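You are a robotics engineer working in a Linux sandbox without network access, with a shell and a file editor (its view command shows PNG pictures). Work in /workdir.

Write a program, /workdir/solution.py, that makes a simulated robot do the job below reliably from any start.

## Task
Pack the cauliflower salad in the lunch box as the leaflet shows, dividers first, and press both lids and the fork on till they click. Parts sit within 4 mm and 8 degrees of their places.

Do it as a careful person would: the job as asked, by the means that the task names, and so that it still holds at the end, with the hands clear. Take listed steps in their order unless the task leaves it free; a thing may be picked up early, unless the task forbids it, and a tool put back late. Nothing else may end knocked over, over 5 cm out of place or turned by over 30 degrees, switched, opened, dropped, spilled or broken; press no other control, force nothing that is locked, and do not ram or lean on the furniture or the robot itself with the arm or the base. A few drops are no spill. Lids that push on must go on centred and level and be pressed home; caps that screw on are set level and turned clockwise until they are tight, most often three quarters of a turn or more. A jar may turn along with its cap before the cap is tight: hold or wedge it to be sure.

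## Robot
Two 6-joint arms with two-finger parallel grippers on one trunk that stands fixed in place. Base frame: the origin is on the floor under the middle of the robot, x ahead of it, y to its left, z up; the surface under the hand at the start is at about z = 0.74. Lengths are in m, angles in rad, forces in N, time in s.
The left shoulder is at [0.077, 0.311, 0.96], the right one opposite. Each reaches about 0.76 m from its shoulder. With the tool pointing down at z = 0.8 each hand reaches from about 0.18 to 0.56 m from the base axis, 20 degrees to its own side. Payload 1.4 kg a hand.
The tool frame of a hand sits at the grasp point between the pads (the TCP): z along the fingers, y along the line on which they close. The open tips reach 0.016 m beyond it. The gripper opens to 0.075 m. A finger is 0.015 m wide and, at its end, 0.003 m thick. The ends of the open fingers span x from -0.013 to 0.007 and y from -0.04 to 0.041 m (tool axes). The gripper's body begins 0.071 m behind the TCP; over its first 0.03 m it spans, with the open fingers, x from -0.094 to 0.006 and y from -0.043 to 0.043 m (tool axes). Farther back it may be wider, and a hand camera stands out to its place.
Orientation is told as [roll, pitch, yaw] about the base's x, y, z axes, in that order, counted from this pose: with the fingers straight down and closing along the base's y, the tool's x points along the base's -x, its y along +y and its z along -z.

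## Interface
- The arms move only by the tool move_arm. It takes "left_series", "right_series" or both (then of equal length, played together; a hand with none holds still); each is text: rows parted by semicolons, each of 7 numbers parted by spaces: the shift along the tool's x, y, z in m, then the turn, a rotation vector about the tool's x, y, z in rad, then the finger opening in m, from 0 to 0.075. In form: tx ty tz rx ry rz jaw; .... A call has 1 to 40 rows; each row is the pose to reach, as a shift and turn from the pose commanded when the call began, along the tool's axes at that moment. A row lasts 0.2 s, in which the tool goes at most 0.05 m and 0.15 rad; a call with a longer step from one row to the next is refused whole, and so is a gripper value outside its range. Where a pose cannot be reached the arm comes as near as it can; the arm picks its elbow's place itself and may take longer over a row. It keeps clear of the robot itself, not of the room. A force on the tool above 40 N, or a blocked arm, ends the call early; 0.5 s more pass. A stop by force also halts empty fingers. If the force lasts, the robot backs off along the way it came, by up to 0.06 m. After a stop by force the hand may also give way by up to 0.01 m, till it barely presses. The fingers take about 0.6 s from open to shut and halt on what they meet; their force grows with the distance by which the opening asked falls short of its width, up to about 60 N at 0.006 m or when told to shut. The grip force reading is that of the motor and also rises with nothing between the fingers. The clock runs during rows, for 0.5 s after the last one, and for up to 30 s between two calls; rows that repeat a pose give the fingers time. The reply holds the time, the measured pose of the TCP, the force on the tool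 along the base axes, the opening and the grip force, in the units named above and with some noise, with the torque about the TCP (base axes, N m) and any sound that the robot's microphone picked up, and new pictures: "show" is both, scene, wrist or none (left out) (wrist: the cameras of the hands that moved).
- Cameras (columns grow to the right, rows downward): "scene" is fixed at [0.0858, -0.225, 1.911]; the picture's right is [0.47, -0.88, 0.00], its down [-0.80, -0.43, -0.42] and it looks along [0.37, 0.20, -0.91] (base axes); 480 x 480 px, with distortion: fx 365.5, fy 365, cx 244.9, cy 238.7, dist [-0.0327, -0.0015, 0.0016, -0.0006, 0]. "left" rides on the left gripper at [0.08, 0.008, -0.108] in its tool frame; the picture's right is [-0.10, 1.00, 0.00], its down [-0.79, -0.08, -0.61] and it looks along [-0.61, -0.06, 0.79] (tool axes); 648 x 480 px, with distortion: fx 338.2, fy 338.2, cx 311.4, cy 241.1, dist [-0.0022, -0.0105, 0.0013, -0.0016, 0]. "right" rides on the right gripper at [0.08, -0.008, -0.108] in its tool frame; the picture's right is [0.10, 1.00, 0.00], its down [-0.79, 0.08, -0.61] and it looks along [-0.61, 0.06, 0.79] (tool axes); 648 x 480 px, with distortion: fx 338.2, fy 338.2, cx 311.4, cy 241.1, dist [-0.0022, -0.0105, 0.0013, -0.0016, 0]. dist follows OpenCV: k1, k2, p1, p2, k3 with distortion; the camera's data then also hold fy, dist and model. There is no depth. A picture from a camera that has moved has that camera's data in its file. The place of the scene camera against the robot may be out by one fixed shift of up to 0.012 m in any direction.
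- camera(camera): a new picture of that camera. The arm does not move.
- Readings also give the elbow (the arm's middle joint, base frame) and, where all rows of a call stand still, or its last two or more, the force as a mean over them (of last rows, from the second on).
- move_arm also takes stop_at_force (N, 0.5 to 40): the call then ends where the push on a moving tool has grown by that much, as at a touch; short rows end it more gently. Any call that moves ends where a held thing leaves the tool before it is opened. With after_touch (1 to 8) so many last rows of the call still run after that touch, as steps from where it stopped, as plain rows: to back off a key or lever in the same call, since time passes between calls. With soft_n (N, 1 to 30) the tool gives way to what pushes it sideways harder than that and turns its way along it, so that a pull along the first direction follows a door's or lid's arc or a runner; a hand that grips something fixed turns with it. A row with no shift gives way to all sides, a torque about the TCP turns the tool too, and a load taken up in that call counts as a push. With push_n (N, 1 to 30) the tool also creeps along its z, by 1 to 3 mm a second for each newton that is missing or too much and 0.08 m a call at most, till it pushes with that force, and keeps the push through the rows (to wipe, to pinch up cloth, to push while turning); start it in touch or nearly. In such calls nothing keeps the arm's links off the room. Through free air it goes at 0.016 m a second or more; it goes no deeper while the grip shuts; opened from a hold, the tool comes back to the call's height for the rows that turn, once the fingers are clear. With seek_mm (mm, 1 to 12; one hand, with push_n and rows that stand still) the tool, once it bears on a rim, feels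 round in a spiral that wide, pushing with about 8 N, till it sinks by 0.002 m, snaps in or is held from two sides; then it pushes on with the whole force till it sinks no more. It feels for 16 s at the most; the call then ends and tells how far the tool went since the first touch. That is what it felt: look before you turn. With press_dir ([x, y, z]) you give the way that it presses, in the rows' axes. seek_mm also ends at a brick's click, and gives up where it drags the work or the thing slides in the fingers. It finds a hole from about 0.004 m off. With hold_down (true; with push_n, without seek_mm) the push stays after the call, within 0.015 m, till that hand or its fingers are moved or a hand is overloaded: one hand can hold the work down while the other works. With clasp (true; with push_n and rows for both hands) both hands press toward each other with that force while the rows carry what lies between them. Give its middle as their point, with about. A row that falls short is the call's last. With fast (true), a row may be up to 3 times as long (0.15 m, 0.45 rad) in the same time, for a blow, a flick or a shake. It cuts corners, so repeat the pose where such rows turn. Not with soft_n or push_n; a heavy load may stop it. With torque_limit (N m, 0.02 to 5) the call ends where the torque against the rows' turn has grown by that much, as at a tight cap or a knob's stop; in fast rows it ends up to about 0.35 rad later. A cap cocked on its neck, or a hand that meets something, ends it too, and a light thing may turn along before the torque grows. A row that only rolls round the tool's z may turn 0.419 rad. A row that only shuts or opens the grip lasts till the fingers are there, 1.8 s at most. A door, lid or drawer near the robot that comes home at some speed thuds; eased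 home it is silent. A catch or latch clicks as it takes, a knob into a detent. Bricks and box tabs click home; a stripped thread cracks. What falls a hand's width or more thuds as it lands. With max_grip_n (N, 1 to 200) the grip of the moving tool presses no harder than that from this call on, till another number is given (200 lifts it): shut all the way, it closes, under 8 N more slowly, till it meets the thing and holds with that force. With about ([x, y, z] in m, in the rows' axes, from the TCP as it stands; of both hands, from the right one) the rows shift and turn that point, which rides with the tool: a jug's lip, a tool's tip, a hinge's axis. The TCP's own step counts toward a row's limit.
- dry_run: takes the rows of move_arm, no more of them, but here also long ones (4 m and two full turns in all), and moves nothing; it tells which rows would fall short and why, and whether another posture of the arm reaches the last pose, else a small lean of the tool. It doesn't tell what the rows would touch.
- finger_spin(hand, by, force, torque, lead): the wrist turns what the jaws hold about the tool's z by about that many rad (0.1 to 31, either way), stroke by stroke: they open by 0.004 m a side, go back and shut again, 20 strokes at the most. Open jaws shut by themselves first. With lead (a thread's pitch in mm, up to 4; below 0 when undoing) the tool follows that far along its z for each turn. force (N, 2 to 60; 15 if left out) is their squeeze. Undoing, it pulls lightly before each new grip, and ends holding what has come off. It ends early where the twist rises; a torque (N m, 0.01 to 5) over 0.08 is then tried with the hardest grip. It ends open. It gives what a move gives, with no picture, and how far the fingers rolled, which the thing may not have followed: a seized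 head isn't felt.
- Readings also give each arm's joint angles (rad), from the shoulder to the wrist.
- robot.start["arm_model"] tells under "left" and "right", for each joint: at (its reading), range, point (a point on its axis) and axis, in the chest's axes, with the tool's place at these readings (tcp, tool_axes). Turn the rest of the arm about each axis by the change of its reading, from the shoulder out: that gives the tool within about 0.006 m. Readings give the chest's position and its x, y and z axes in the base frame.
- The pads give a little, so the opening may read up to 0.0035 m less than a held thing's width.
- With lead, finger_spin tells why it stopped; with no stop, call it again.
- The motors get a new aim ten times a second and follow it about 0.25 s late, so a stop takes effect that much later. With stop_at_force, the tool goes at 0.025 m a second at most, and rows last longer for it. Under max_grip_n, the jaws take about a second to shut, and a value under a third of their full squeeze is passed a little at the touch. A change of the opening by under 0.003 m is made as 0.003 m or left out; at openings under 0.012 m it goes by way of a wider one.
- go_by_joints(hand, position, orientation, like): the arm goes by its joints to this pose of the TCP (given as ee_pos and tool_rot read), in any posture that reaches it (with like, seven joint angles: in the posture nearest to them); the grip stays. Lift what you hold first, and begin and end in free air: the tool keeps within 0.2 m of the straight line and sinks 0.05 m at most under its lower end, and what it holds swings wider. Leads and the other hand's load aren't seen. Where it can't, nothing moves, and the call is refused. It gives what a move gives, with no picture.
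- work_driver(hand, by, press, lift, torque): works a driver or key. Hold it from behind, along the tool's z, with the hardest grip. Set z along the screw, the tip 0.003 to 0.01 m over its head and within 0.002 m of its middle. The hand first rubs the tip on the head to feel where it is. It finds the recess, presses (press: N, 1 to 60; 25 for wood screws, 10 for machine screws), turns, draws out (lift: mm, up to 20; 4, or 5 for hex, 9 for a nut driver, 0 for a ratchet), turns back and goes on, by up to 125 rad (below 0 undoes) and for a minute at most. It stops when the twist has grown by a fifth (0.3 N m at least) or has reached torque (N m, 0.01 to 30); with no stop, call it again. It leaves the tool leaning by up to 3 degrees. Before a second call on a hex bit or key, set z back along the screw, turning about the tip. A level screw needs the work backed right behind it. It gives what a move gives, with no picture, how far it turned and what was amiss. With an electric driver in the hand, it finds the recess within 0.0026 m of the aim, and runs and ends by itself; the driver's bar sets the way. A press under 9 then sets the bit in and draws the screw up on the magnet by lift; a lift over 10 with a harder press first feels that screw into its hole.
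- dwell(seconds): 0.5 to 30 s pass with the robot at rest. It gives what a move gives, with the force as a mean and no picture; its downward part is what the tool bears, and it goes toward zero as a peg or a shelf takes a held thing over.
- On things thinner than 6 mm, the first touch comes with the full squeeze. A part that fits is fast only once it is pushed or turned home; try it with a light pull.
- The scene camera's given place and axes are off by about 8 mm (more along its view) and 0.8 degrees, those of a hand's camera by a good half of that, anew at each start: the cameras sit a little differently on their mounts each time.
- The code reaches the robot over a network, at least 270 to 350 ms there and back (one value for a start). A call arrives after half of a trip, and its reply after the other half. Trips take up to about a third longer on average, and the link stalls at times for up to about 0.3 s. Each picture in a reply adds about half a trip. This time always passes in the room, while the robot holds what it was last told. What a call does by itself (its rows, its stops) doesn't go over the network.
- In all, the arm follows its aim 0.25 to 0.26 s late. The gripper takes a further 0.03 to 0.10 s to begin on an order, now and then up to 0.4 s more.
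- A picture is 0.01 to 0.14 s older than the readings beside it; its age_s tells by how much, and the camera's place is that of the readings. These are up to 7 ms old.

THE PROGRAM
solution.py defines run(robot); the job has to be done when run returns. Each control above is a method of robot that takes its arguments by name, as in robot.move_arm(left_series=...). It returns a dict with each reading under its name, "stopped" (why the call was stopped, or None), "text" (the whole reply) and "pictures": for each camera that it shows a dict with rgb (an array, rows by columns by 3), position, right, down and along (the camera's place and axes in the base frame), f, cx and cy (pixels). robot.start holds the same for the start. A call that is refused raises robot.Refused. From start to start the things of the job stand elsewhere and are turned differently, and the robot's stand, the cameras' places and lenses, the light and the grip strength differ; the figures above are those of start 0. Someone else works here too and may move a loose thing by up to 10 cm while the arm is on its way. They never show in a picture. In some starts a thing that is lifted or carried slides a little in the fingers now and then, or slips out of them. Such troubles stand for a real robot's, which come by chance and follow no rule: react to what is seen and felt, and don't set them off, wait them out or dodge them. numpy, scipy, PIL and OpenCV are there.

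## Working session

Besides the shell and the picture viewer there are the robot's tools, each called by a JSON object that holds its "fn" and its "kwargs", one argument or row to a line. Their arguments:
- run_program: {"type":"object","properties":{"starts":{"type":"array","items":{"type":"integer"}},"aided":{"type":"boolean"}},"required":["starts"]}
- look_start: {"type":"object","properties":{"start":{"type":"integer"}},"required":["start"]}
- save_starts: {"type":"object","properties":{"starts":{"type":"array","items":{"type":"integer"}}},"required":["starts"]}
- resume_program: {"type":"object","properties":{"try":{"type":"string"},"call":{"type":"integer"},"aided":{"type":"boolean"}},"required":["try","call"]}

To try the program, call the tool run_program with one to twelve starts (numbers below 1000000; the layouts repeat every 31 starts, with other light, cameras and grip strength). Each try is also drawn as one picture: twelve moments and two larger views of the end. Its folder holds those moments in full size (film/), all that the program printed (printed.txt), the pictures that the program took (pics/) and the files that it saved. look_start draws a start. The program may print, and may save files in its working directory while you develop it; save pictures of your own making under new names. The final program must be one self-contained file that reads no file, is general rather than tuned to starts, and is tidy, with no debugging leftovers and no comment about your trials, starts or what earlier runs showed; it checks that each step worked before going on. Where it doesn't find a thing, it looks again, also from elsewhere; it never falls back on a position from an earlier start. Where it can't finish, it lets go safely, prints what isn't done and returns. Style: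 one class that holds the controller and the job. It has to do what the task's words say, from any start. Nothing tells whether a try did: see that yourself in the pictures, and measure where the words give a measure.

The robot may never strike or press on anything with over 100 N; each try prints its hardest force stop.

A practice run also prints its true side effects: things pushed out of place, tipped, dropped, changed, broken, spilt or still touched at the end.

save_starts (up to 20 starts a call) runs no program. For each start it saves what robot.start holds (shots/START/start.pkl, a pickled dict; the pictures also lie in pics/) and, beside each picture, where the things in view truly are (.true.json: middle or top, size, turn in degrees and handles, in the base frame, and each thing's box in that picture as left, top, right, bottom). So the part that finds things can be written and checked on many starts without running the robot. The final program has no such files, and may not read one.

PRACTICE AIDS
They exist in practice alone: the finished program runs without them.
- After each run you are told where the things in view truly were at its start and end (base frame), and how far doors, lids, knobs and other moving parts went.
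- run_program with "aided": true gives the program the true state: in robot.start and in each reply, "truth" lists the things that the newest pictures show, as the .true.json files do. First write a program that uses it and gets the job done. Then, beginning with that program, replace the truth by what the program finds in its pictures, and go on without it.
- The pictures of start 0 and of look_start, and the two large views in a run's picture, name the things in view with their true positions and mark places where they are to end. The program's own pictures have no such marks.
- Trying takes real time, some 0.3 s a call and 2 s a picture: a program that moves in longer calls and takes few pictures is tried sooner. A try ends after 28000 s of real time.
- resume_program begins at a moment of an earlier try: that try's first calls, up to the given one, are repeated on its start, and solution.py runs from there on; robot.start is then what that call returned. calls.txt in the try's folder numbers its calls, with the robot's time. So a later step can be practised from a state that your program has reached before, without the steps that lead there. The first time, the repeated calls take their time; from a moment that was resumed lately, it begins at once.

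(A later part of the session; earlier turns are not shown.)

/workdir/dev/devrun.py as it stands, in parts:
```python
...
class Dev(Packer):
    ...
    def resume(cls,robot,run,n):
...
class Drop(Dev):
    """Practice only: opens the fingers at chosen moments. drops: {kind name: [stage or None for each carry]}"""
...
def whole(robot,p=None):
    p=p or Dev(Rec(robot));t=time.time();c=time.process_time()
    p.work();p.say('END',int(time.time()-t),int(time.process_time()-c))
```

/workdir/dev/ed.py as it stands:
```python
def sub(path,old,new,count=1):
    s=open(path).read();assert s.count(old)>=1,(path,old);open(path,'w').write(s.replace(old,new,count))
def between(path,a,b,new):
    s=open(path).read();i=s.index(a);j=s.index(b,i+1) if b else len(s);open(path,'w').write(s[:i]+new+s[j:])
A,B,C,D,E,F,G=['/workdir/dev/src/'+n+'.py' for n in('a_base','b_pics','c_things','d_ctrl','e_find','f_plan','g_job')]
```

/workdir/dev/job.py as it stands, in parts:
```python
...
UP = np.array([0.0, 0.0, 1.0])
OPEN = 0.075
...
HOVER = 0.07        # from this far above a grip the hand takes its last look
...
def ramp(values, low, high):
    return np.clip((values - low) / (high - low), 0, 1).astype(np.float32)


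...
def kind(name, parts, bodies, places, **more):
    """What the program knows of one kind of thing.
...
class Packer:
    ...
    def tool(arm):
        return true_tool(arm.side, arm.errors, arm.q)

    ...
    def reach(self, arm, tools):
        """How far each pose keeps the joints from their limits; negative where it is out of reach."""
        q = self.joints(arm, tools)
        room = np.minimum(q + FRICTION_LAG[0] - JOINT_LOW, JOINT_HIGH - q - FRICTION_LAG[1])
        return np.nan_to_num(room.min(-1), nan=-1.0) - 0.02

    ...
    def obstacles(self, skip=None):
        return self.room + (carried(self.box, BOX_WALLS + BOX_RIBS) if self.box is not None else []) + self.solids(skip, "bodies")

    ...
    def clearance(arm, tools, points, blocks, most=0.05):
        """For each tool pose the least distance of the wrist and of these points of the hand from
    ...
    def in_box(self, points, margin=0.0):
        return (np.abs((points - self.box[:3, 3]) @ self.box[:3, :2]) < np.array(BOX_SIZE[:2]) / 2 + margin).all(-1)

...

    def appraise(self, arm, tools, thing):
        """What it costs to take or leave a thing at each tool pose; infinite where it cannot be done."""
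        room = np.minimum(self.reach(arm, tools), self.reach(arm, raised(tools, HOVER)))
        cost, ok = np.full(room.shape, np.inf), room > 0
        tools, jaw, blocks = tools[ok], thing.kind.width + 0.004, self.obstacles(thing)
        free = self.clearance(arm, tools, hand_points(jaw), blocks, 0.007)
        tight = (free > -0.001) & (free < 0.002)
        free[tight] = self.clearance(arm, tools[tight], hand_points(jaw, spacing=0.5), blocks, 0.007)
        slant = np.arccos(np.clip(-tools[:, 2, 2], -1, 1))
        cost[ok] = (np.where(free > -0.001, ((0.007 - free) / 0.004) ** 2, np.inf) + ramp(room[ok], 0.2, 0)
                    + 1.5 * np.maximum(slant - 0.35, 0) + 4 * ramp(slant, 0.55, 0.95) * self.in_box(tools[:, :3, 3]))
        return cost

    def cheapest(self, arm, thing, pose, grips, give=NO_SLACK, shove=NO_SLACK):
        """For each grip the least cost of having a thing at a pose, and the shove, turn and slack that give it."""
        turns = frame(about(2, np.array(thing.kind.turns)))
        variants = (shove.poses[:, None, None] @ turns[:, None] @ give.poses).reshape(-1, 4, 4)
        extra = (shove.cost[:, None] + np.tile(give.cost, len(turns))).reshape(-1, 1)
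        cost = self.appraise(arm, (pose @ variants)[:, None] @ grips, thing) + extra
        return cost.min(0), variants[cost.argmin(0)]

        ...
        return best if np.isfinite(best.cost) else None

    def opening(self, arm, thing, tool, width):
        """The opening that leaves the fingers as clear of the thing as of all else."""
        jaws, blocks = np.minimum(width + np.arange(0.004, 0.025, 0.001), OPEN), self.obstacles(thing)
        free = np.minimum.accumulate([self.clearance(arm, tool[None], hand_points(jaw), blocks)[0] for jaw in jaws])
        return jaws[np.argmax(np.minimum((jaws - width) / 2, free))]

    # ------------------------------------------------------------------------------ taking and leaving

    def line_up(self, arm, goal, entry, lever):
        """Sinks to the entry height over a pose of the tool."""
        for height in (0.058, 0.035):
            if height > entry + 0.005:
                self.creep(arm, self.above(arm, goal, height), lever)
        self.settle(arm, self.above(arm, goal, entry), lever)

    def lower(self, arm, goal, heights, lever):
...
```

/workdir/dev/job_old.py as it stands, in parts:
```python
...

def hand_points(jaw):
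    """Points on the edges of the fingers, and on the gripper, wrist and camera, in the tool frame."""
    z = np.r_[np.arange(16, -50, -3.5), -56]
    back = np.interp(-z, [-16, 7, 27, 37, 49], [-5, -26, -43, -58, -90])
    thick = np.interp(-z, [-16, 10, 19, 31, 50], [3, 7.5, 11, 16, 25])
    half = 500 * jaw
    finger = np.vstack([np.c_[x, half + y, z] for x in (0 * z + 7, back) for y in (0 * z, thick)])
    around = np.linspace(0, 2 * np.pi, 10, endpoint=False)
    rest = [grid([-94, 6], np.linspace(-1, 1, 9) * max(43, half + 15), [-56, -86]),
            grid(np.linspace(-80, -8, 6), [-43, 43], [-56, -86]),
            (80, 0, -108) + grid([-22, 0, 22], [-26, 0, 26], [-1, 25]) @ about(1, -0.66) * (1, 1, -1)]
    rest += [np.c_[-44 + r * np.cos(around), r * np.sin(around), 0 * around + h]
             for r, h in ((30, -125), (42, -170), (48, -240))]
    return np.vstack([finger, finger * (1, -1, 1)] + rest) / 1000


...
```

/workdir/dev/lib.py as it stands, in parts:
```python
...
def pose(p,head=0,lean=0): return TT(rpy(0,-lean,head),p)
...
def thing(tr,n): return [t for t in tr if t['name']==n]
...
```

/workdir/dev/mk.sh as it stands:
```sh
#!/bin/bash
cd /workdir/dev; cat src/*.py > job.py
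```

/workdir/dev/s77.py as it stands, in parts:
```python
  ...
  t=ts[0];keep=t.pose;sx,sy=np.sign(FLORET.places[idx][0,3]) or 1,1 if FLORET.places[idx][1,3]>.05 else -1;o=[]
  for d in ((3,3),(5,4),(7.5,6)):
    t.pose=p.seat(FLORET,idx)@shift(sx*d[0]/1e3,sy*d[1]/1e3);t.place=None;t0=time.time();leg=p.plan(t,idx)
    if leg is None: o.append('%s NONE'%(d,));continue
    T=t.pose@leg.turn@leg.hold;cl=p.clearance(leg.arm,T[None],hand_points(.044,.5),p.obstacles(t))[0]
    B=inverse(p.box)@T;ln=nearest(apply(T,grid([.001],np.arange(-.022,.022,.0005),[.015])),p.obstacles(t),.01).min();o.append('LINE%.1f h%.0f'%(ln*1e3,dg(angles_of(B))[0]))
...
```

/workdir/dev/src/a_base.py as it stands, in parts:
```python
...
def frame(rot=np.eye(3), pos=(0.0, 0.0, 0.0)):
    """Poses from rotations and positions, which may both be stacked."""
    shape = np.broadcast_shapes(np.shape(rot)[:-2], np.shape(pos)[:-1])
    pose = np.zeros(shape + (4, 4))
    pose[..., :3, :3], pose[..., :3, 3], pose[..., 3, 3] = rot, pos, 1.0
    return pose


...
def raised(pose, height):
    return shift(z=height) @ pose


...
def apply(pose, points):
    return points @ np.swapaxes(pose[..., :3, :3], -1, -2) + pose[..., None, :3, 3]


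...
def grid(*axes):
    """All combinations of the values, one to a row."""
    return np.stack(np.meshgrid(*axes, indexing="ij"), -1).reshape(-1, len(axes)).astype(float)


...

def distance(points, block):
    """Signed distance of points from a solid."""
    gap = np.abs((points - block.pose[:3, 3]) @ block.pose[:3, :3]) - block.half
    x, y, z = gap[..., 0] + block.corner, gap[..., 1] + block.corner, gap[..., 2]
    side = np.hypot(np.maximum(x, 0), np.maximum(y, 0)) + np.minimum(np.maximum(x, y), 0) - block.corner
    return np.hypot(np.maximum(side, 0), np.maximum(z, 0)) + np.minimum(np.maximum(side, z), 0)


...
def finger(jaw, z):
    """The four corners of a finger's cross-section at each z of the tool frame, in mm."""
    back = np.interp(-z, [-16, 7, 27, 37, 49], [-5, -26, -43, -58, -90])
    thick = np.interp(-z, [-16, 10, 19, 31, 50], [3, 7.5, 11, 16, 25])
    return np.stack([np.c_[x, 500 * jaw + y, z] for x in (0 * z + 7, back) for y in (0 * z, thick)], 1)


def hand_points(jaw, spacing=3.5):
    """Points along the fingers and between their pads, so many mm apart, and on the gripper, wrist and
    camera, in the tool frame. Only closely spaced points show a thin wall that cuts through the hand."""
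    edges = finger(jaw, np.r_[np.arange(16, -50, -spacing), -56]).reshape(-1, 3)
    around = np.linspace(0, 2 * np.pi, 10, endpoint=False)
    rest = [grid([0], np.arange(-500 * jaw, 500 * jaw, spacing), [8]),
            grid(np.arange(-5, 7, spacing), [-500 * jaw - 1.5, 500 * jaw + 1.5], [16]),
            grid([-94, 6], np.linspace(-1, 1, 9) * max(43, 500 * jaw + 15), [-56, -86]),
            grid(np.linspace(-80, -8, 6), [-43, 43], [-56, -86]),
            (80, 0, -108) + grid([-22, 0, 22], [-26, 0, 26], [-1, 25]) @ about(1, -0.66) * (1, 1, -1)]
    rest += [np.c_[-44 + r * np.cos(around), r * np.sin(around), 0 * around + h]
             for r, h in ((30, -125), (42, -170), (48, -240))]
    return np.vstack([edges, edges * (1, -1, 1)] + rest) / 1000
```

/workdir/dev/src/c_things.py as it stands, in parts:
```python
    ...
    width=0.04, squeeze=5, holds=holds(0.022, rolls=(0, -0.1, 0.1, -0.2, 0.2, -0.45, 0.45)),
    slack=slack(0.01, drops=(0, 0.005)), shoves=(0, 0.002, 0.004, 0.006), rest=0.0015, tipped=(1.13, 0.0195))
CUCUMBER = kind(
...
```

```bash
cd /workdir/dev; cat > e_.py <<'E'
from ed import *
between(A,"def hand_points(jaw","    around = np.linspace(0, 2 * np.pi, 10",'''def hand_points(jaw):
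    """Points on the edges of the fingers, and on the gripper, wrist and camera, in the tool frame."""
    edges = finger(jaw, np.r_[np.arange(16, -50, -3.5), -56]).reshape(-1, 3)
''')
between(A,"    rest = [grid([0], np.arange","grid([-94, 6], np.linspace","    rest = [")
sub(A,'def distance(points, block):','''def thickened(blocks, point):
    """The solids with each thin wall made thick on the side away from a point, so that a finger
    there cannot seem to reach through it."""
    grown = []
    for block in blocks:
        more = 0.007 * (block.half < 0.002) * (1, 1, 0)
        away = np.sign((block.pose[:3, 3] - point) @ block.pose[:3, :3])
        grown.append(Record(pose=block.pose @ frame(pos=more * away), half=block.half + more, corner=block.corner))
    return grown


def distance(points, block):''')
between(F,"    def appraise(self","    def cheapest(self",'''    def appraise(self, arm, tools, thing, blocks):
        """What it costs to take or leave a thing at each tool pose; infinite where it cannot be done."""
        room = np.minimum(self.reach(arm, tools), self.reach(arm, raised(tools, HOVER)))
        cost, ok = np.full(room.shape, np.inf), room > 0
        free = self.clearance(arm, tools[ok], hand_points(thing.kind.width + 0.004), blocks, 0.007)
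        slant = np.arccos(np.clip(-tools[ok][:, 2, 2], -1, 1))
        cost[ok] = (np.where(free > -0.001, ((0.007 - free) / 0.004) ** 2, np.inf) + ramp(room[ok], 0.2, 0)
                    + 1.5 * np.maximum(slant - 0.35, 0) + 4 * ramp(slant, 0.55, 0.95) * self.in_box(tools[ok][:, :3, 3]))
        return cost

''')
sub(F,"        cost = self.appraise(arm, (pose @ variants)[:, None] @ grips, thing) + extra","        blocks = thickened(self.obstacles(thing), apply(pose, UP[None] * thing.kind.height / 2)[0])\n        cost = self.appraise(arm, (pose @ variants)[:, None] @ grips, thing, blocks) + extra")
between(F,"        jaws, blocks = np.minimum(width","\n    # ------------------------------------------------------------------------------ taking",'''        jaws, blocks = np.minimum(width + np.arange(0.004, 0.025, 0.001), OPEN), thickened(self.obstacles(thing), tool[:3, 3])
        room = [min((jaw - width) / 2, self.clearance(arm, tool[None], hand_points(jaw), blocks)[0]) for jaw in jaws]
        return jaws[np.argmax(room)]
''')
E
python e_.py; ./mk.sh; cd ..; sed -i 's/hand_points(.044,.5),p.obstacles(t)/hand_points(.044),thickened(p.obstacles(t),T[:3,3])/; s|((3,3),(5,4),(7.5,6))|((3,0),(3,3),(5,4),(7.5,6))|' dev/s77.py;  OMP_NUM_THREADS=1 python dev/s77.py 025_start34 371; OMP_NUM_THREADS=1 python dev/s77.py 025_start33 535;  OMP_NUM_THREADS=1 timeout 550 python dev/s38.py > /tmp/new.txt 2>&1;  diff /tmp/old.txt /tmp/new.txt | grep -v '^---' | grep -v ' t [0-9]' | grep '^[<>]' | cut -c1-230
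```

```text
[ 0.437  -0.1047] [0, 2, 4, 3, 5, 1]
0 LINE5.5 h-90 | (3, 0) l c6.1 sh4 f1.9 j44 [15, 11] | LINE4.4 h-90 | (3, 3) l c6.9 sh4 f0.8 j44 [15, 11] | LINE4.3 h-90 | (5, 4) l c8.1 sh6 f0.6 j44 [15, 11] | LINE5.7 h135 | (7.5, 6) r c10.9 sh6 f-0.9 j44 [15, -26] t0
1 LINE5.0 h90 | (3, 0) r c6.2 sh4 f1.7 j44 [-7, -11] | LINE3.9 h90 | (3, 3) r c7.0 sh4 f0.7 j44 [0, -11] | LINE3.7 h90 | (5, 4) r c8.1 sh6 f0.6 j44 [0, -11] | LINE6.0 h60 | (7.5, 6) l c11.1 sh6 f-1.0 j44 [15, -26] t1
2 LINE3.3 h-0 | (3, 0) r c6.3 sh0 f-0.3 j44 [15, 12] | LINE3.9 h-90 | (3, 3) l c7.0 sh4 f0.8 j44 [15, -12] | LINE3.8 h-90 | (5, 4) l c8.1 sh6 f0.6 j44 [15, -12] | (7.5, 6) NONE t1
3 LINE3.3 h0 | (3, 0) l c5.9 sh0 f0.2 j44 [22, -11] | LINE4.3 h90 | (3, 3) r c7.0 sh4 f0.7 j44 [0, 12] | LINE4.2 h90 | (5, 4) r c8.1 sh6 f0.6 j44 [0, 12] | LINE5.7 h-45 | (7.5, 6) l c10.8 sh6 f-0.8 j44 [15, -26] t1
4 LINE6.9 h-90 | (3, 0) l c0.8 sh0 f3.4 j45 [15, 0] | LINE7.3 h-90 | (3, 3) l c1.2 sh0 f2.6 j45 [15, 0] | LINE6.8 h-90 | (5, 4) l c2.4 sh2 f2.2 j44 [15, 0] | LINE7.4 h-90 | (7.5, 6) l c4.0 sh6 f3.0 j45 [15, 0] t1
5 LINE6.1 h-90 | (3, 0) l c1.7 sh0 f2.9 j45 [22, 0] | LINE5.7 h90 | (3, 3) r c1.7 sh0 f2.7 j45 [15, 0] | LINE5.2 h90 | (5, 4) r c2.9 sh2 f2.4 j44 [15, 0] | LINE5.8 h90 | (7.5, 6) r c4.6 sh6 f3.0 j45 [15, 0] t1
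[0.523  0.0139] [0, 4, 1, 3, 5, 2]
0 LINE5.5 h-90 | (3, 0) l c8.4 sh4 f0.7 j44 [30, 12] | LINE3.0 h-90 | (3, 3) l c8.5 sh2 f-0.9 j44 [0, 26] | LINE2.7 h-90 | (5, 4) l c9.5 sh4 f-0.9 j44 [0, 26] | (7.5, 6) NONE t0
1 LINE5.5 h-90 | (3, 0) l c7.6 sh4 f1.5 j44 [22, 12] | LINE4.4 h-90 | (3, 3) l c8.3 sh4 f0.4 j44 [30, 12] | LINE4.2 h-90 | (5, 4) l c9.3 sh6 f0.3 j44 [30, 12] | LINE5.3 h-60 | (7.5, 6) l> c15.4 sh6 f-0.7 j44 [45, 6] t1
2 LINE5.0 h-90 | (3, 0) l c6.8 sh4 f1.7 j44 [22, -11] | LINE3.9 h-90 | (3, 3) l c7.7 sh4 f0.5 j44 [22, -11] | LINE3.7 h-90 | (5, 4) l c8.8 sh6 f0.4 j44 [22, -11] | (7.5, 6) NONE t0
3 LINE3.3 h0 | (3, 0) l c6.0 sh0 f0.2 j44 [8, -11] | LINE4.4 h90 | (3, 3) l c8.1 sh4 f0.7 j44 [-7, 11] | LINE4.2 h90 | (5, 4) l c9.2 sh6 f0.6 j44 [-7, 11] | (7.5, 6) NONE t0
4 LINE5.1 h-90 | (3, 0) l c2.1 sh0 f1.9 j44 [22, 0] | LINE6.7 h-90 | (3, 3) l c2.4 sh2 f3.1 j45 [15, 0] | LINE6.4 h-90 | (5, 4) l c3.5 sh4 f2.8 j45 [15, 0] | LINE5.6 h-90 | (7.5, 6) l c5.2 sh6 f1.7 j44 [15, 0] t0
5 LINE5.4 h-90 | (3, 0) l c2.6 sh0 f1.9 j44 [30, 0] | LINE4.9 h-90 | (3, 3) l c3.1 sh0 f1.5 j44 [15, 6] | LINE6.6 h-90 | (5, 4) l c4.3 sh4 f2.4 j44 [30, 0] | LINE5.0 h-90 | (7.5, 6) l c5.9 sh6 f1.8 j44 [15, 6] t0
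<     floret l2.5(c0.9 l7 r11 d0) l> l2.5(c0.9 l15 r11 d0) l2.6(c0.9 l15 r-11 d0) l3.6(c0.7 l22 r-11 d0) l0.2(c5.4 l15 r0 d0) l> l0.2(c5.4 l15 r0 d0)
>     floret l2.5(c0.9 l7 r11 d0) l> l2.5(c0.9 l15 r11 d0) l2.6(c0.9 l15 r-11 d0) l3.6(c0.4 l30 r-11 d0) l0.2(c5.4 l15 r0 d0) l> l0.2(c5.4 l15 r0 d0)
<     floret l2.5(c0.9 l15 r11 d0) l3.1(c0.7 l22 r11 d0) l> r2.4(c0.8 l-15 r0 d0) l2.9(c1.2 l-7 r0 d5) l0.2(c5.4 l15 r-0 d0) l0.6(c5.7 l30 r0 d0)
>     floret l2.5(c0.9 l15 r11 d0) l3.1(c0.7 l22 r11 d0) l> r2.4(c0.8 l-15 r0 d0) l2.8(c1.2 l-7 r0 d5) l0.2(c5.4 l15 r-0 d0) l0.6(c5.7 l30 r0 d0)
<     floret l2.8(c0.9 l15 r11 d0) r3.3(c0.7 l22 r-11 d0) l3.0(c0.7 l22 r-11 d0) l3.7(c0.9 l30 r-11 d5) l0.2(c5.7 l22 r0 d0) l0.6(c5.7 l30 r0 d0)
>     floret l2.8(c0.9 l15 r11 d0) r3.3(c0.7 l22 r-11 d0) l3.0(c0.7 l22 r-11 d0) l3.6(c0.4 l30 r-11 d0) l0.2(c5.7 l22 r0 d0) l0.6(c5.7 l30 r0 d0)
```

```bash
cd /workdir; sed -i 's/shoves=(0, 0.002, 0.004, 0.006)/shoves=(0, 0.002, 0.004, 0.006, 0.009)/' dev/src/c_things.py; dev/mk.sh; ls runs/027_start37/ck12*; cat > solution.py <<'E'
import sys; sys.path.insert(0,'/workdir/dev')
from devrun import *
def run(robot):
    p=Drop.resume(robot,'027_start37',129);p.drops={'floret':['hover',0.93,None,'half',None,'rise',None,'hover',0.9],'cucumber chunk':['hover',None,0.9,None,'rise',None,'half'],'lunch box lid':[0.7],'fork':[0.8]}
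    whole(robot,p)
E
```

```text
runs/027_start37/ck129.pkl
```

{"fn": "resume_program", "kwargs": {
  "try": "027_start37",
  "call": 129,
  "aided": true
}}

```text
start 37: the program ran to its end; ended at 1767 s after 641 calls; force stops 0; side effects: none; picture: runs/028_start37/film.png
truly, at the start (base frame, m): lunch box middle [0.503, -0.028, 0.765], turned -90.0 degrees; divider middle [0.37, -0.288, 0.767], turned -106.0 degrees; divider middle [0.412, -0.3, 0.767], turned -106.0 degrees; raw floret middle [0.519, 0.147, 0.757], turned 176.0 degrees; raw floret middle [0.523, 0.408, 0.765], turned -91.0 degrees; raw floret middle [0.624, 0.383, 0.765], turned 4.0 degrees; raw floret middle [0.333, 0.22, 0.757], turned -58.0 degrees; raw floret middle [0.556, 0.481, 0.757], turned -166.0 degrees; raw floret middle [0.341, 0.153, 0.757], turned -92.0 degrees; cucumber chunk middle [0.41, 0.467, 0.752], turned 3.0 degrees; cucumber chunk middle [0.61, 0.302, 0.76], turned -89.0 degrees; cucumber chunk middle [0.677, 0.253, 0.758], turned 116.0 degrees; sweet corn cup middle [0.417, 0.142, 0.759], turned -59.0 degrees; dressing pot middle [0.365, 0.296, 0.758], turned -157.0 degrees; dressing pot lid middle [0.365, 0.373, 0.746], turned 2.0 degrees; lunch box lid middle [0.555, -0.399, 0.754], turned -94.0 degrees
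truly, at the end (base frame, m): lunch box middle [0.503, -0.026, 0.765], turned -89.0 degrees; divider middle [0.504, -0.072, 0.766], turned -179.0 degrees; divider middle [0.503, -0.015, 0.766], turned -179.0 degrees; raw floret middle [0.55, 0.065, 0.761], turned -153.0 degrees; raw floret middle [0.449, 0.062, 0.761], turned -152.0 degrees; raw floret middle [0.501, 0.01, 0.761], turned -54.0 degrees; raw floret middle [0.553, 0.017, 0.761], turned -23.0 degrees; raw floret middle [0.45, 0.013, 0.761], turned 107.0 degrees; raw floret middle [0.501, 0.062, 0.761], turned 26.0 degrees; cucumber chunk middle [0.41, 0.467, 0.752], turned 3.0 degrees; cucumber chunk middle [0.559, -0.046, 0.756], turned -124.0 degrees; cucumber chunk middle [0.345, 0.08, 0.752], turned 146.0 degrees; sweet corn cup middle [0.417, 0.142, 0.759], turned -59.0 degrees; dressing pot middle [0.365, 0.296, 0.758], turned -157.0 degrees; dressing pot lid middle [0.365, 0.373, 0.746], turned 2.0 degrees; lunch box lid middle [0.555, -0.399, 0.754], turned -94.0 degrees
), ('lunch ', 0.19), ('fork', 0.84), ('fork', 0.27), ('fork', 0.3)] [('lunch box lid', 'e[2.0, -1.0, -1.2] t0/0'), ('dressing pot', 'e[-1.0, 0.2, 0.1] t0/0'), ('corn cup', 'e[-0.4, -1.7, -0.8] t0/0'), ('cucumber chunk', 'e[-0.3, 1.3, -0.8] t0/0'), ('cucumber chunk', 'e[-1.0, -0.9, -0.5] t0/0'), ('dressing pot lid', 'e[-0.9, 0.9, -0.4] t0/0'), ('fork', ''), ('cucumber chunk', 'e[-0.8, -1.7, -0.8] t0/0')]
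708   missing [] unsure ['cucumber chunk']
708   studied [0.0, 0.14] e[3.3, -2.5, 32.6] t0/0
708 STUDY cucumber chunk [ 0.544 -0.045]
714   studied [0.6, 0.25, 0.0, 0.01, 0.14, 0.1, 0.03, 0.0, 0.04] e[-1.2, -0.8, 0.0] t0/0
714 PICK cucumber chunk [ 0.544 -0.044] right cost2.1 direct
716   confirm cucumber 1 sc0.89 seen0.69 d [-0.2, -0.1, 0.2] est[-7.2, -0.4, -0.0] t0 TRUE[-7.2, -0.3, -0.0] t0
726   down [0.8, 0.2, 2.1] [-0.4, -0.6, 0.2] att [94.0, 18.0, -11.0] F [-0.0, -0.0, 2.0]
730   grip sc0.22 seen0.75 w 41.2 d [0.5, -0.0, 0.5] [-0.0, 0.0, 0.0] e[0.4, -0.5, 1.5] t10/1
736   down [0.2, -0.3, 0.2] [-0.0, -0.5, -0.0] att [94.0, 18.0, -11.0] F [1.0, 1.0, 2.0]
737   let go est[-2.2, -0.4, 5.1] t11 F [-0.0, 0.0, 2.0]
740   confirm cucumber 1 sc0.89 seen0.68 d [-3.1, -2.0, -0.0] est[-3.2, -1.9, -0.0] t0 TRUE[-3.3, -1.5, -0.0] t0
740 INSPECT 1
746   confirm cucumber 3 sc0.84 seen0.90 d [0.3, 0.1, -0.1] est[-3.0, -1.8, -0.1] t0 TRUE[-3.2, -1.4, -0.0] t0
746 PICK cucumber chunk [ 0.548 -0.045] right cost2.8 direct
748   confirm cucumber 1 sc0.90 seen0.69 d [-0.1, -0.3, 0.2] est[-3.2, -2.0, 0.0] t0 TRUE[-3.2, -1.4, -0.0] t0
759   down [3.0, 2.5, 3.0] [-0.6, -0.9, -0.2] att [94.0, 14.0, -12.0] F [-7.0, -4.0, 1.0]
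   ! 761 move_arm ['stopped in row 10 (right hand): the held thing left the tool; the commanded pose is now the measured one']
763   PICK FAILED w 0.0
763 STUDY cucumber chunk [ 0.559 -0.045]
769   studied [0.33, 0.0, 0.0, 0.14, 0.07, 0.09, 0.0, 0.09, 0.03, 0.0] e[-0.5, -1.3, 0.0] t0/0
769 NO PLAN cucumber chunk [ 0.559 -0.047  0.744] 0.0
769 NO PLAN cucumber chunk [ 0.559 -0.047  0.744] 0.0
769 NO PLAN cucumber chunk [ 0.559 -0.047  0.744] 0.0
769 NO PLAN cucumber chunk [ 0.559 -0.047  0.744] 0.0
769 NO PLAN cucumber chunk [ 0.559 -0.047  0.744] 0.0
769 NO PLAN cucumber chunk [ 0.559 -0.047  0.744] 0.0
769 NO PLAN cucumber chunk [ 0.559 -0.047  0.744] 0.0
769 NO PLAN cucumber chunk [ 0.559 -0.047  0.744] 0.0
Stopped: a cucumber chunk is not in its place
Not done: cucumber chunk, corn cup, dressing pot, dressing pot lid, lunch box lid, fork
770 END 913 54
```

```bash
cd /workdir && wc -l dev/src/*.py && cat solution.py && cat dev/sol_job.py && wc -l runs/028_start37/printed.txt
```

```text
  302 dev/src/a_base.py
  276 dev/src/b_pics.py
  189 dev/src/c_things.py
  382 dev/src/d_ctrl.py
  205 dev/src/e_find.py
  272 dev/src/f_plan.py
  113 dev/src/g_job.py
 1739 total
import sys; sys.path.insert(0,'/workdir/dev')
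from devrun import *
def run(robot):
    p=Drop.resume(robot,'027_start37',129);p.drops={'floret':['hover',0.93,None,'half',None,'rise',None,'hover',0.9],'cucumber chunk':['hover',None,0.9,None,'rise',None,'half'],'lunch box lid':[0.7],'fork':[0.8]}
    whole(robot,p)
import sys; sys.path.insert(0,'/workdir/dev')
from devrun import *
def run(robot): whole(robot)
191 runs/028_start37/printed.txt
```

```bash
cd /workdir && cat dev/src/c_things.py dev/src/g_job.py
```

```text
# ---------------------------------------------------------------------------------- the things

def ring(radius, z, x=0.0, y=0.0):
    around = np.linspace(0, 2 * np.pi, 40, endpoint=False)
    return np.c_[x + radius * np.cos(around), y + radius * np.sin(around), z + 0 * around]


def rounded(size, corner, z, inset=0.0):
    """A level rectangle with rounded corners."""
    arcs = ring(corner - inset, z)
    arcs[:, :2] += np.sign(arcs[:, :2] + 1e-9) * (np.array(size[:2]) / 2 - corner)
    return arcs


def lathe(*profile):
    """Corners of a round body from pairs of radius and height in mm."""
    return np.vstack([ring(radius / 1000, z / 1000) for radius, z in profile])


def prism(*layers):
    """Corners of a body that is mirrored in y, from lists of x, half width and z in mm."""
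    return np.vstack([grid(xs, [-half, half], zs) for xs, half, zs in layers]) / 1000


def cylinder(diameter, height, foot=0.0):
    return solid(shift(z=foot), (diameter, diameter, height), diameter / 2)


def face(name, height, x, y=None):
    """The patch of colour by which a thing is first found: a disc, or a strip if it has two sizes."""
    return Record(colour=name, height=height, size=(x, y or x), corner=0.0 if y else x / 2)


BOX_SIZE = (0.162, 0.236, 0.05)
BOX_WALL = 0.003
BOX_FLOOR = 0.004
BOX_SHELL = part(np.vstack([rounded(BOX_SIZE, 0.0074, z, inset) for z, inset in
                            ((0.001, 0.0025), (0.003, 0.001), (0.048, 0), (0.0493, 0.0005), (0.05, 0.0018))]),
                 "teal", 0.005, above=0.006)
BOX_WALLS = [solid(shift(x=s * (BOX_SIZE[0] - BOX_WALL) / 2), (BOX_WALL, *BOX_SIZE[1:])) for s in (1, -1)] + \
            [solid(shift(y=s * (BOX_SIZE[1] - BOX_WALL) / 2), (BOX_SIZE[0], BOX_WALL, BOX_SIZE[2])) for s in (1, -1)]
FAR_RING, NEAR_RING = (0.0386, -0.0811), (-0.0391, -0.0811)
BOX_RINGS = [part(np.vstack([ring(0.0244, z, *middle) for z in (0.005, 0.0117)]), "not teal", 0.005, above=0.011, behind=BOX_WALLS)
             for middle in (FAR_RING, NEAR_RING)]
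BOX_SOCKETS = [solid(shift(*middle), (0.0488, 0.0488, 0.0117), 0.0244) for middle in (FAR_RING, NEAR_RING)]
SLOTS = (0.0115, -0.046)
BOX_RIBS = [solid(shift(x, y), (0.006, 0.009, 0.044)) for x in (0.075, -0.075) for y in SLOTS]
PLATE = prism(([-77.5, 77.5], 1.5, [2, 42]), ([-75.5, 75.5], 0.9, [0, 44]))
PLATE_BODY = solid(np.eye(4), (0.155, 0.003, 0.044))
FILLED_SLOTS = [part(PLATE + (0, y, BOX_FLOOR), "white", 0.005, above=0.007, behind=BOX_WALLS + BOX_RIBS) for y in SLOTS]

# The workstation, from the middle of its cutting board.
BOARD = solid(np.eye(4), (0.232, 0.232, 0.008))
BOARD_TOP = part(prism(([-116, 116], 116, [7.5])), "white", 0.005)
BOARD_FACE = face("white", 0.008, 0.21, 0.21)
TABLE_LOW, TABLE_HIGH = np.array([-0.256, -0.9]), np.array([0.142, 0.224])
LEAFLET = solid(frame(about(1, 0.17), (0.054, -0.338, 0)) @ shift(x=0.05), (0.1, 0.428, 0.305))
WALL = solid(shift(0.199, 0, -0.1), (0.1, 3.0, 1.5))
ROBOT_BODY = [solid(shift(0.045, 0, 0.77), (0.26, 0.86, 0.092)), solid(shift(0.01, 0, 0.86), (0.2, 0.76, 1.0))]

PAD = np.array([-0.0015, 0.0, 0.008])       # where the fingers bear on a thing, in the tool frame
LEANS = np.arange(-0.39, 0.92, 0.13)
ROUND = np.arange(24) * np.pi / 12


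def holds(height, headings=(0.0,), leans=LEANS, rolls=(0.0,), offsets=(0.0,)):
    """Ways to grip a thing, as poses of the tool in the thing's frame, and their cost. Fingers that
    come from the side aim a little short and low."""
    along, heading, lean, roll = grid(offsets, headings, leans, rolls).T
    rot = attitude(heading, lean, roll)
    aim = np.c_[along - 0.004 * ramp(lean, 0.65, 0.9), 0 * along, height - 0.009 * ramp(lean, 1.15, 1.55)]
    return Record(poses=frame(rot, aim - rot @ PAD), cost=np.abs(roll) + 20 * np.abs(along - offsets[0]))


def slack(radius, rolls=(0.0,), pitches=(0.0,), drops=(0.0,)):
    """Poses from which a flat-bottomed thing comes down on its place when it is let go, and their cost."""
    roll, pitch, drop = grid(rolls, pitches, drops).T
    edge = frame(pos=radius * unit(np.c_[pitch, -roll, 0 * roll]))
    tilt = frame(about(1, pitch) @ about(0, roll))
    return Record(poses=frame(pos=np.outer(drop, UP)) @ edge @ tilt @ inverse(edge),
                  cost=4 * np.hypot(roll, pitch) + 90 * drop)


def sway(height, rolls):
    """Poses into which slanted fingers tip a thing as they shut on it, and their cost."""
    return Record(poses=shift(z=height) @ frame(about(0, np.array(rolls))) @ shift(z=-height), cost=4 * np.abs(rolls))


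NO_SLACK = slack(0)


def kind(name, parts, bodies, places, **more):
    """What the program knows of one kind of thing.

    places: x, y, z and yaw in the box's frame. face: its first sign in the pictures. inside: points
    and the colour that they show. width, squeeze, holds: how it is gripped. turns: the yaws at which
    it looks the same. slack, table_slack: how it may be let go in the box or on the table. sway, shoves:
    how the fingers may move it as they take it in the box. tipped: tilt and height of its middle when it has fallen over. rest: how far
    above its place it is let go. descent: the heights above that through which it sinks, from the one
    at which it is lined up. nudges: the shifts with which it is offered, one for each try. press: the
    opening and the point at which it is pressed. screens: the solids that hide what is behind it.
    held_parts: what shows of it in the fingers.
    """
    outer = np.vstack([piece.corners for piece in parts])
    edges = outer[::3] if len(outer) > 60 else np.vstack([np.linspace(a, b, 6) for a in outer[::2] for b in outer[1::3]])
    usual = dict(turns=ROUND, slack=NO_SLACK, table_slack=NO_SLACK, sway=NO_SLACK, shoves=(0.0,), tipped=None, rest=0.0,
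                 descent=(0.012, 0), nudges=np.zeros((2, 2)), press=None, screens=bodies, held_parts=parts)
    return Record(name=name, parts=parts, bodies=bodies, places=[level(*place) for place in places], edges=edges,
                  height=outer[:, 2].max(), **{**usual, **more})


FORK_HANDLE, FORK_HEAD = solid(shift(x=-0.0205), (0.1, 0.014, 0.012)), solid(shift(x=0.051), (0.04, 0.022, 0.003))
LID_CLIP = solid(shift(z=0.012), (0.025, 0.06, 0.017))
LID_FRAME = [solid(shift(x=s * 0.082), (0.014, 0.252, 0.012)) for s in (1, -1)] + \
            [solid(shift(y=s * 0.119), (0.178, 0.014, 0.012)) for s in (1, -1)]
RACK = solid(shift(z=-0.005), (0.09, 0.05, 0.018))

DIVIDER = kind(
    "divider",
    [part(PLATE, "white", 0.004, above=0.016, weight=0.4)],
    [PLATE_BODY], [(0, y, BOX_FLOOR) for y in SLOTS],
    held_parts=[part(PLATE, "white", 0.004, weight=0.4)] +
               [part(prism(([x], 0.8, [z])), "white", 0.0008, behind=[PLATE_BODY]) for x, z in grid((-77.5, 77.5), (2, 42))],
    face=face("white", 0.042, 0.14, 0.004), inside=[spot(prism((range(-70, 71, 10), 0, [25, 35])), "white")],
    width=0.003, squeeze=60, holds=holds(0.032, offsets=(-0.014, -0.028, -0.042)), turns=(0, np.pi),
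    descent=(0.05, 0.043, 0.036, 0.029, 0.015, 0),
    nudges=np.array([(0, 0), (0, 0), (-2, 0), (2, 0), (0, 1.5), (0, -1.5), (-3.5, 0), (3.5, 0)]) / 1000)
FLORET = kind(
    "floret",
    [part(lathe((16.8, 17), (18.8, 19.3), (19.5, 23), (18.4, 26.2), (11, 32), (7, 33.3)), "cream", weight=0.15, rough=0.001)],
    [cylinder(0.04, 0.028)], [(x, y, BOX_FLOOR) for x in (0.051, -0.051, 0) for y in (0.08925, 0.03925)],
    face=face("cream", 0.024, 0.028),
    inside=[spot(lathe((6, 24), (12, 22)), "cream"),
            spot(lathe((7, 2), (8, 6)), "stalk", -0.4, 0.6, behind=[cylinder(0.038, 0.011, foot=0.015)])],
    width=0.04, squeeze=5, holds=holds(0.022, rolls=(0, -0.1, 0.1, -0.2, 0.2, -0.45, 0.45)),
    slack=slack(0.01, drops=(0, 0.005)), shoves=(0, 0.002, 0.004, 0.006, 0.009), rest=0.0015, tipped=(1.13, 0.0195))
CUCUMBER = kind(
    "cucumber chunk",
    [part(lathe((20.3, 24)), "pale green", weight=0.25), part(lathe((20.3, 0.5), (20.3, 24)), "cucumber", 0.004, weight=0.15)],
    [cylinder(0.041, 0.024)], [(x, -0.0172, BOX_FLOOR) for x in (0.051, -0.051, 0)],
    face=face("cucumber", 0.024, 0.028),
    inside=[spot(lathe((14, 24)), "pale green", 0.05, 0.3),
            spot(lathe((20, 8), (20, 16)), "dark green", 0.05, 0.3, behind=[cylinder(0.036, 0.024)])],
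    width=0.041, squeeze=6, holds=holds(0.022, leans=np.arange(-0.39, 1.6, 0.065)),
    slack=slack(0.02, rolls=(0, -0.1, 0.1, -0.19, 0.19), drops=(0, 0.006, 0.012, 0.018)),
    table_slack=slack(0.02, pitches=(0, 0.2, 0.4, 0.6, 0.8)), sway=sway(0.022, (0, -0.1, 0.1, -0.19, 0.19)),
    rest=0.0015, tipped=(np.pi / 2, 0.0205))
CORN_CUP = kind(
    "corn cup",
    [part(lathe((19.4, 0.5), (26.8, 37.5), (26.3, 38.5)), "yellow", weight=0.25)],
    [cylinder(0.053, 0.038)], [(*NEAR_RING, BOX_FLOOR)],
    face=face("yellow", 0.034, 0.04), inside=[spot(lathe((8, 34), (18, 34)), "yellow")],
    width=0.053, squeeze=6, holds=holds(0.037))
POT = kind(
    "dressing pot",
    [part(lathe((20, 0.5), (22.4, 20), (22.4, 36.5)), "pot", above=0.012, weight=0.25)],
    [cylinder(0.045, 0.037)], [(*FAR_RING, BOX_FLOOR)],
    face=face("pale green", 0.035, 0.028), inside=[spot(lathe((12, 35)), "pale green", 0.05, 0.3), spot(lathe((22, 25)), "pot")],
    width=0.045, squeeze=6, holds=holds(0.033))
POT_LID = kind(
    "dressing pot lid",
    [part(lathe((25.8, 0.3), (25.8, 11), (24.8, 12)), "green", weight=0.3)],
    [cylinder(0.052, 0.012)], [(*FAR_RING, 0.032)],
    face=face("green", 0.012, 0.04), inside=[spot(lathe((8, 12), (20, 12)), "green")],
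    width=0.052, squeeze=8, holds=holds(0.0135), descent=(0.013, 0), press=(0.0, (0, 0, 0.012)))
BOX_LID = kind(
    "lunch box lid",
    [part(prism(([-85, 85], 122, [0.3, 11.5])), "teal", 0.005, weight=0.5),
     part(prism(([-12.5, 12.5], 30, [13, 26.5]), ([-11, 11], 30, [29])), "teal", weight=0.3)],
    [solid(np.eye(4), (0.17, 0.244, 0.012)), LID_CLIP], [(0, 0, 0.041)], screens=LID_FRAME + [LID_CLIP],
    face=face("teal", 0.022, 0.018, 0.05), inside=[spot(grid([-0.008, 0, 0.008], [-0.02, 0, 0.02], [0.025]), "teal")],
    width=0.06, squeeze=30, holds=holds(0.026), turns=(0, np.pi), rest=0.001, press=(OPEN, (0, 0, 0.012)))
FORK = kind(
    "fork",
    [part(prism(([-70.5, 29.5], 7, [0, 11.7])), "orange", weight=0.3, behind=[FORK_HEAD]),
     part(prism(([29.5], 7, [0, 2.5]), ([41], 11.5, [0, 2.5]), ([70.5], 10.5, [0, 2])), "orange", weight=0.3, behind=[FORK_HANDLE])],
    [FORK_HANDLE, FORK_HEAD], [(0, -0.0057, 0.065, -np.pi / 2)],
    face=face("orange", 0.006, 0.13, 0.01), inside=[spot(prism((range(-65, 30, 6), 2, [8])), "orange")],
    width=0.014, squeeze=20, holds=holds(0.0135, headings=(0, np.pi), offsets=(-0.055,)), turns=(0,),
    rest=0.001, descent=(0.01, 0), press=(0.0, (-0.006, 0, 0.012)))

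SHUT_BOX = [Record(**{**vars(piece), "corners": apply(BOX_LID.places[0], piece.corners)}) for piece in BOX_LID.parts]
STEPS = (DIVIDER, FLORET, CUCUMBER, CORN_CUP, POT, POT_LID, BOX_LID, FORK)


def middle_of(thing):
    return apply(thing.pose, UP[None] * thing.kind.height / 2)[0]

    # ------------------------------------------------------------------------------ the job

    def misplacement(self, thing, index):
        """How far a thing is from a place, as a share of the 4 mm and 8 degrees that are allowed.
        A divider is judged by its ends, which have to be between the ribs."""
        kind = thing.kind
        gap = inverse(self.seat(kind, index)) @ thing.pose
        turn = 0 if len(kind.turns) > 2 else np.abs((yaw_of(gap) - np.array(kind.turns) + np.pi) % (2 * np.pi) - np.pi).min()
        x, y, z = apply(gap, UP[None] * kind.height / 2)[0]
        away = abs(y) + turn * PLATE_BODY.half[0] if kind is DIVIDER else np.hypot(x, y)
        return max(away / 0.004, (z - kind.height / 2) / 0.005, np.hypot(tilt_of(gap), turn) / np.radians(8))

    def next_move(self, kind):
        """The thing to be packed next and the number of its place: first one that lies amiss in the box."""
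        own = self.of_kind(kind)
        free = [i for i in range(len(kind.places)) if i not in [thing.place for thing in own]]
        loose = [thing for thing in own if thing.place is None]
        for thing in loose:
            if self.in_box(middle_of(thing)):
                return thing, min(free, key=lambda i: length(self.seat(kind, i)[:3, 3] - middle_of(thing)))
        return min(loose, key=lambda thing: thing.tries + length(middle_of(thing) - self.box[:3, 3])), free[0]

    def advance(self, thing, index):
        """Carries a thing one leg toward its place, and checks how it has come to rest."""
        kind, boxed = thing.kind, self.in_box(middle_of(thing))
        if not kind.press and self.misplacement(thing, index) < self.allowance(thing):
            thing.place, thing.fast = index, kind is DIVIDER
            return
        leg, self.clicked = self.plan(thing, index), False
        picked = leg is not None and self.pick(thing, leg)
        thing.tries += bool(boxed or not picked)
        if not picked:
            return
        arm = leg.arm
        if not (self.put(arm, leg.spot, index) or arm.held and self.put(arm, leg.spot, index)):
            thing.tries += 1
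            if arm.held:
                self.let_go(arm)
        elif leg.spot is not None:
            thing.sure = self.confirm(thing, [self.look(arm)])
        elif kind.press:
            thing.place = index
            if not self.clicked and (kind is not FORK or self.inspect([thing])):
                self.press(thing)
            thing.fast = self.clicked
            if not thing.fast:
                thing.place, thing.sure = None, False
        else:
            view, thing.place = self.look(arm), index
            if not (self.follow_box(view) and self.confirm(thing, [view]) and self.misplacement(thing, index) < 0.6):
                self.inspect([thing])
            thing.fast = kind is DIVIDER and thing.place is not None
        if thing.fast:
            thing.pose = self.seat(kind, index)

    @staticmethod
    def allowance(thing):
        """The misplacement that passes. It leaves room for errors of measurement, less after each try."""
        return min(0.72 + 0.08 * thing.tries, 1.05)

    def inspect(self, things):
        """Measures packed things from three sides; those that are amiss count as loose again."""
        views = self.look_around(np.mean([middle_of(thing) for thing in things], 0))
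        for thing in things:
            thing.sure = self.confirm(thing, views, 0.03)
            if not thing.sure or self.misplacement(thing, thing.place) > self.allowance(thing):
                thing.place = None
        return all(thing.place is not None for thing in things)

    def pack(self, kind):
        for _ in range(6 * len(kind.places) + 8):
            own = self.of_kind(kind)
            doubtful = [thing for thing in self.things if not thing.sure and (thing.kind is kind or self.in_box(middle_of(thing)))]
            if self.missing(kind):
                self.survey()
            elif doubtful:
                self.study(doubtful[0])
            elif any(thing.place is None for thing in own):
                self.advance(*self.next_move(kind))
            elif kind.slack is NO_SLACK or self.inspect(own):
                return
        raise RuntimeError(f"a {kind.name} is not in its place")

    def prepare(self):
        self.locate_box()
        for arm in (self.right, self.left):
            self.calibrate(arm)
        self.sightings = []
        self.survey()

    def review(self):
        """Measures the loose food once more before the lid shuts it in, and repacks what has shifted."""
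        for kind in (FLORET, CUCUMBER):
            for thing in self.of_kind(kind):
                thing.tries = max(thing.tries, 3)
            self.pack(kind)

    def work(self):
        try:
            self.prepare()
            for kind in STEPS:
                if kind is BOX_LID:
                    self.review()
                self.pack(kind)
        except (RuntimeError, ValueError, self.robot.Refused) as trouble:
            print("Stopped:", trouble)
        for arm in self.arms:
            if arm.held:
                self.let_go(arm)
            self.park(arm)
        undone = [kind.name for kind in STEPS if sum(thing.place is not None for thing in self.of_kind(kind)) < len(kind.places)]
        print("Not done: " + ", ".join(undone) if undone else "The lunch box is packed and shut, with the fork on it.")
```

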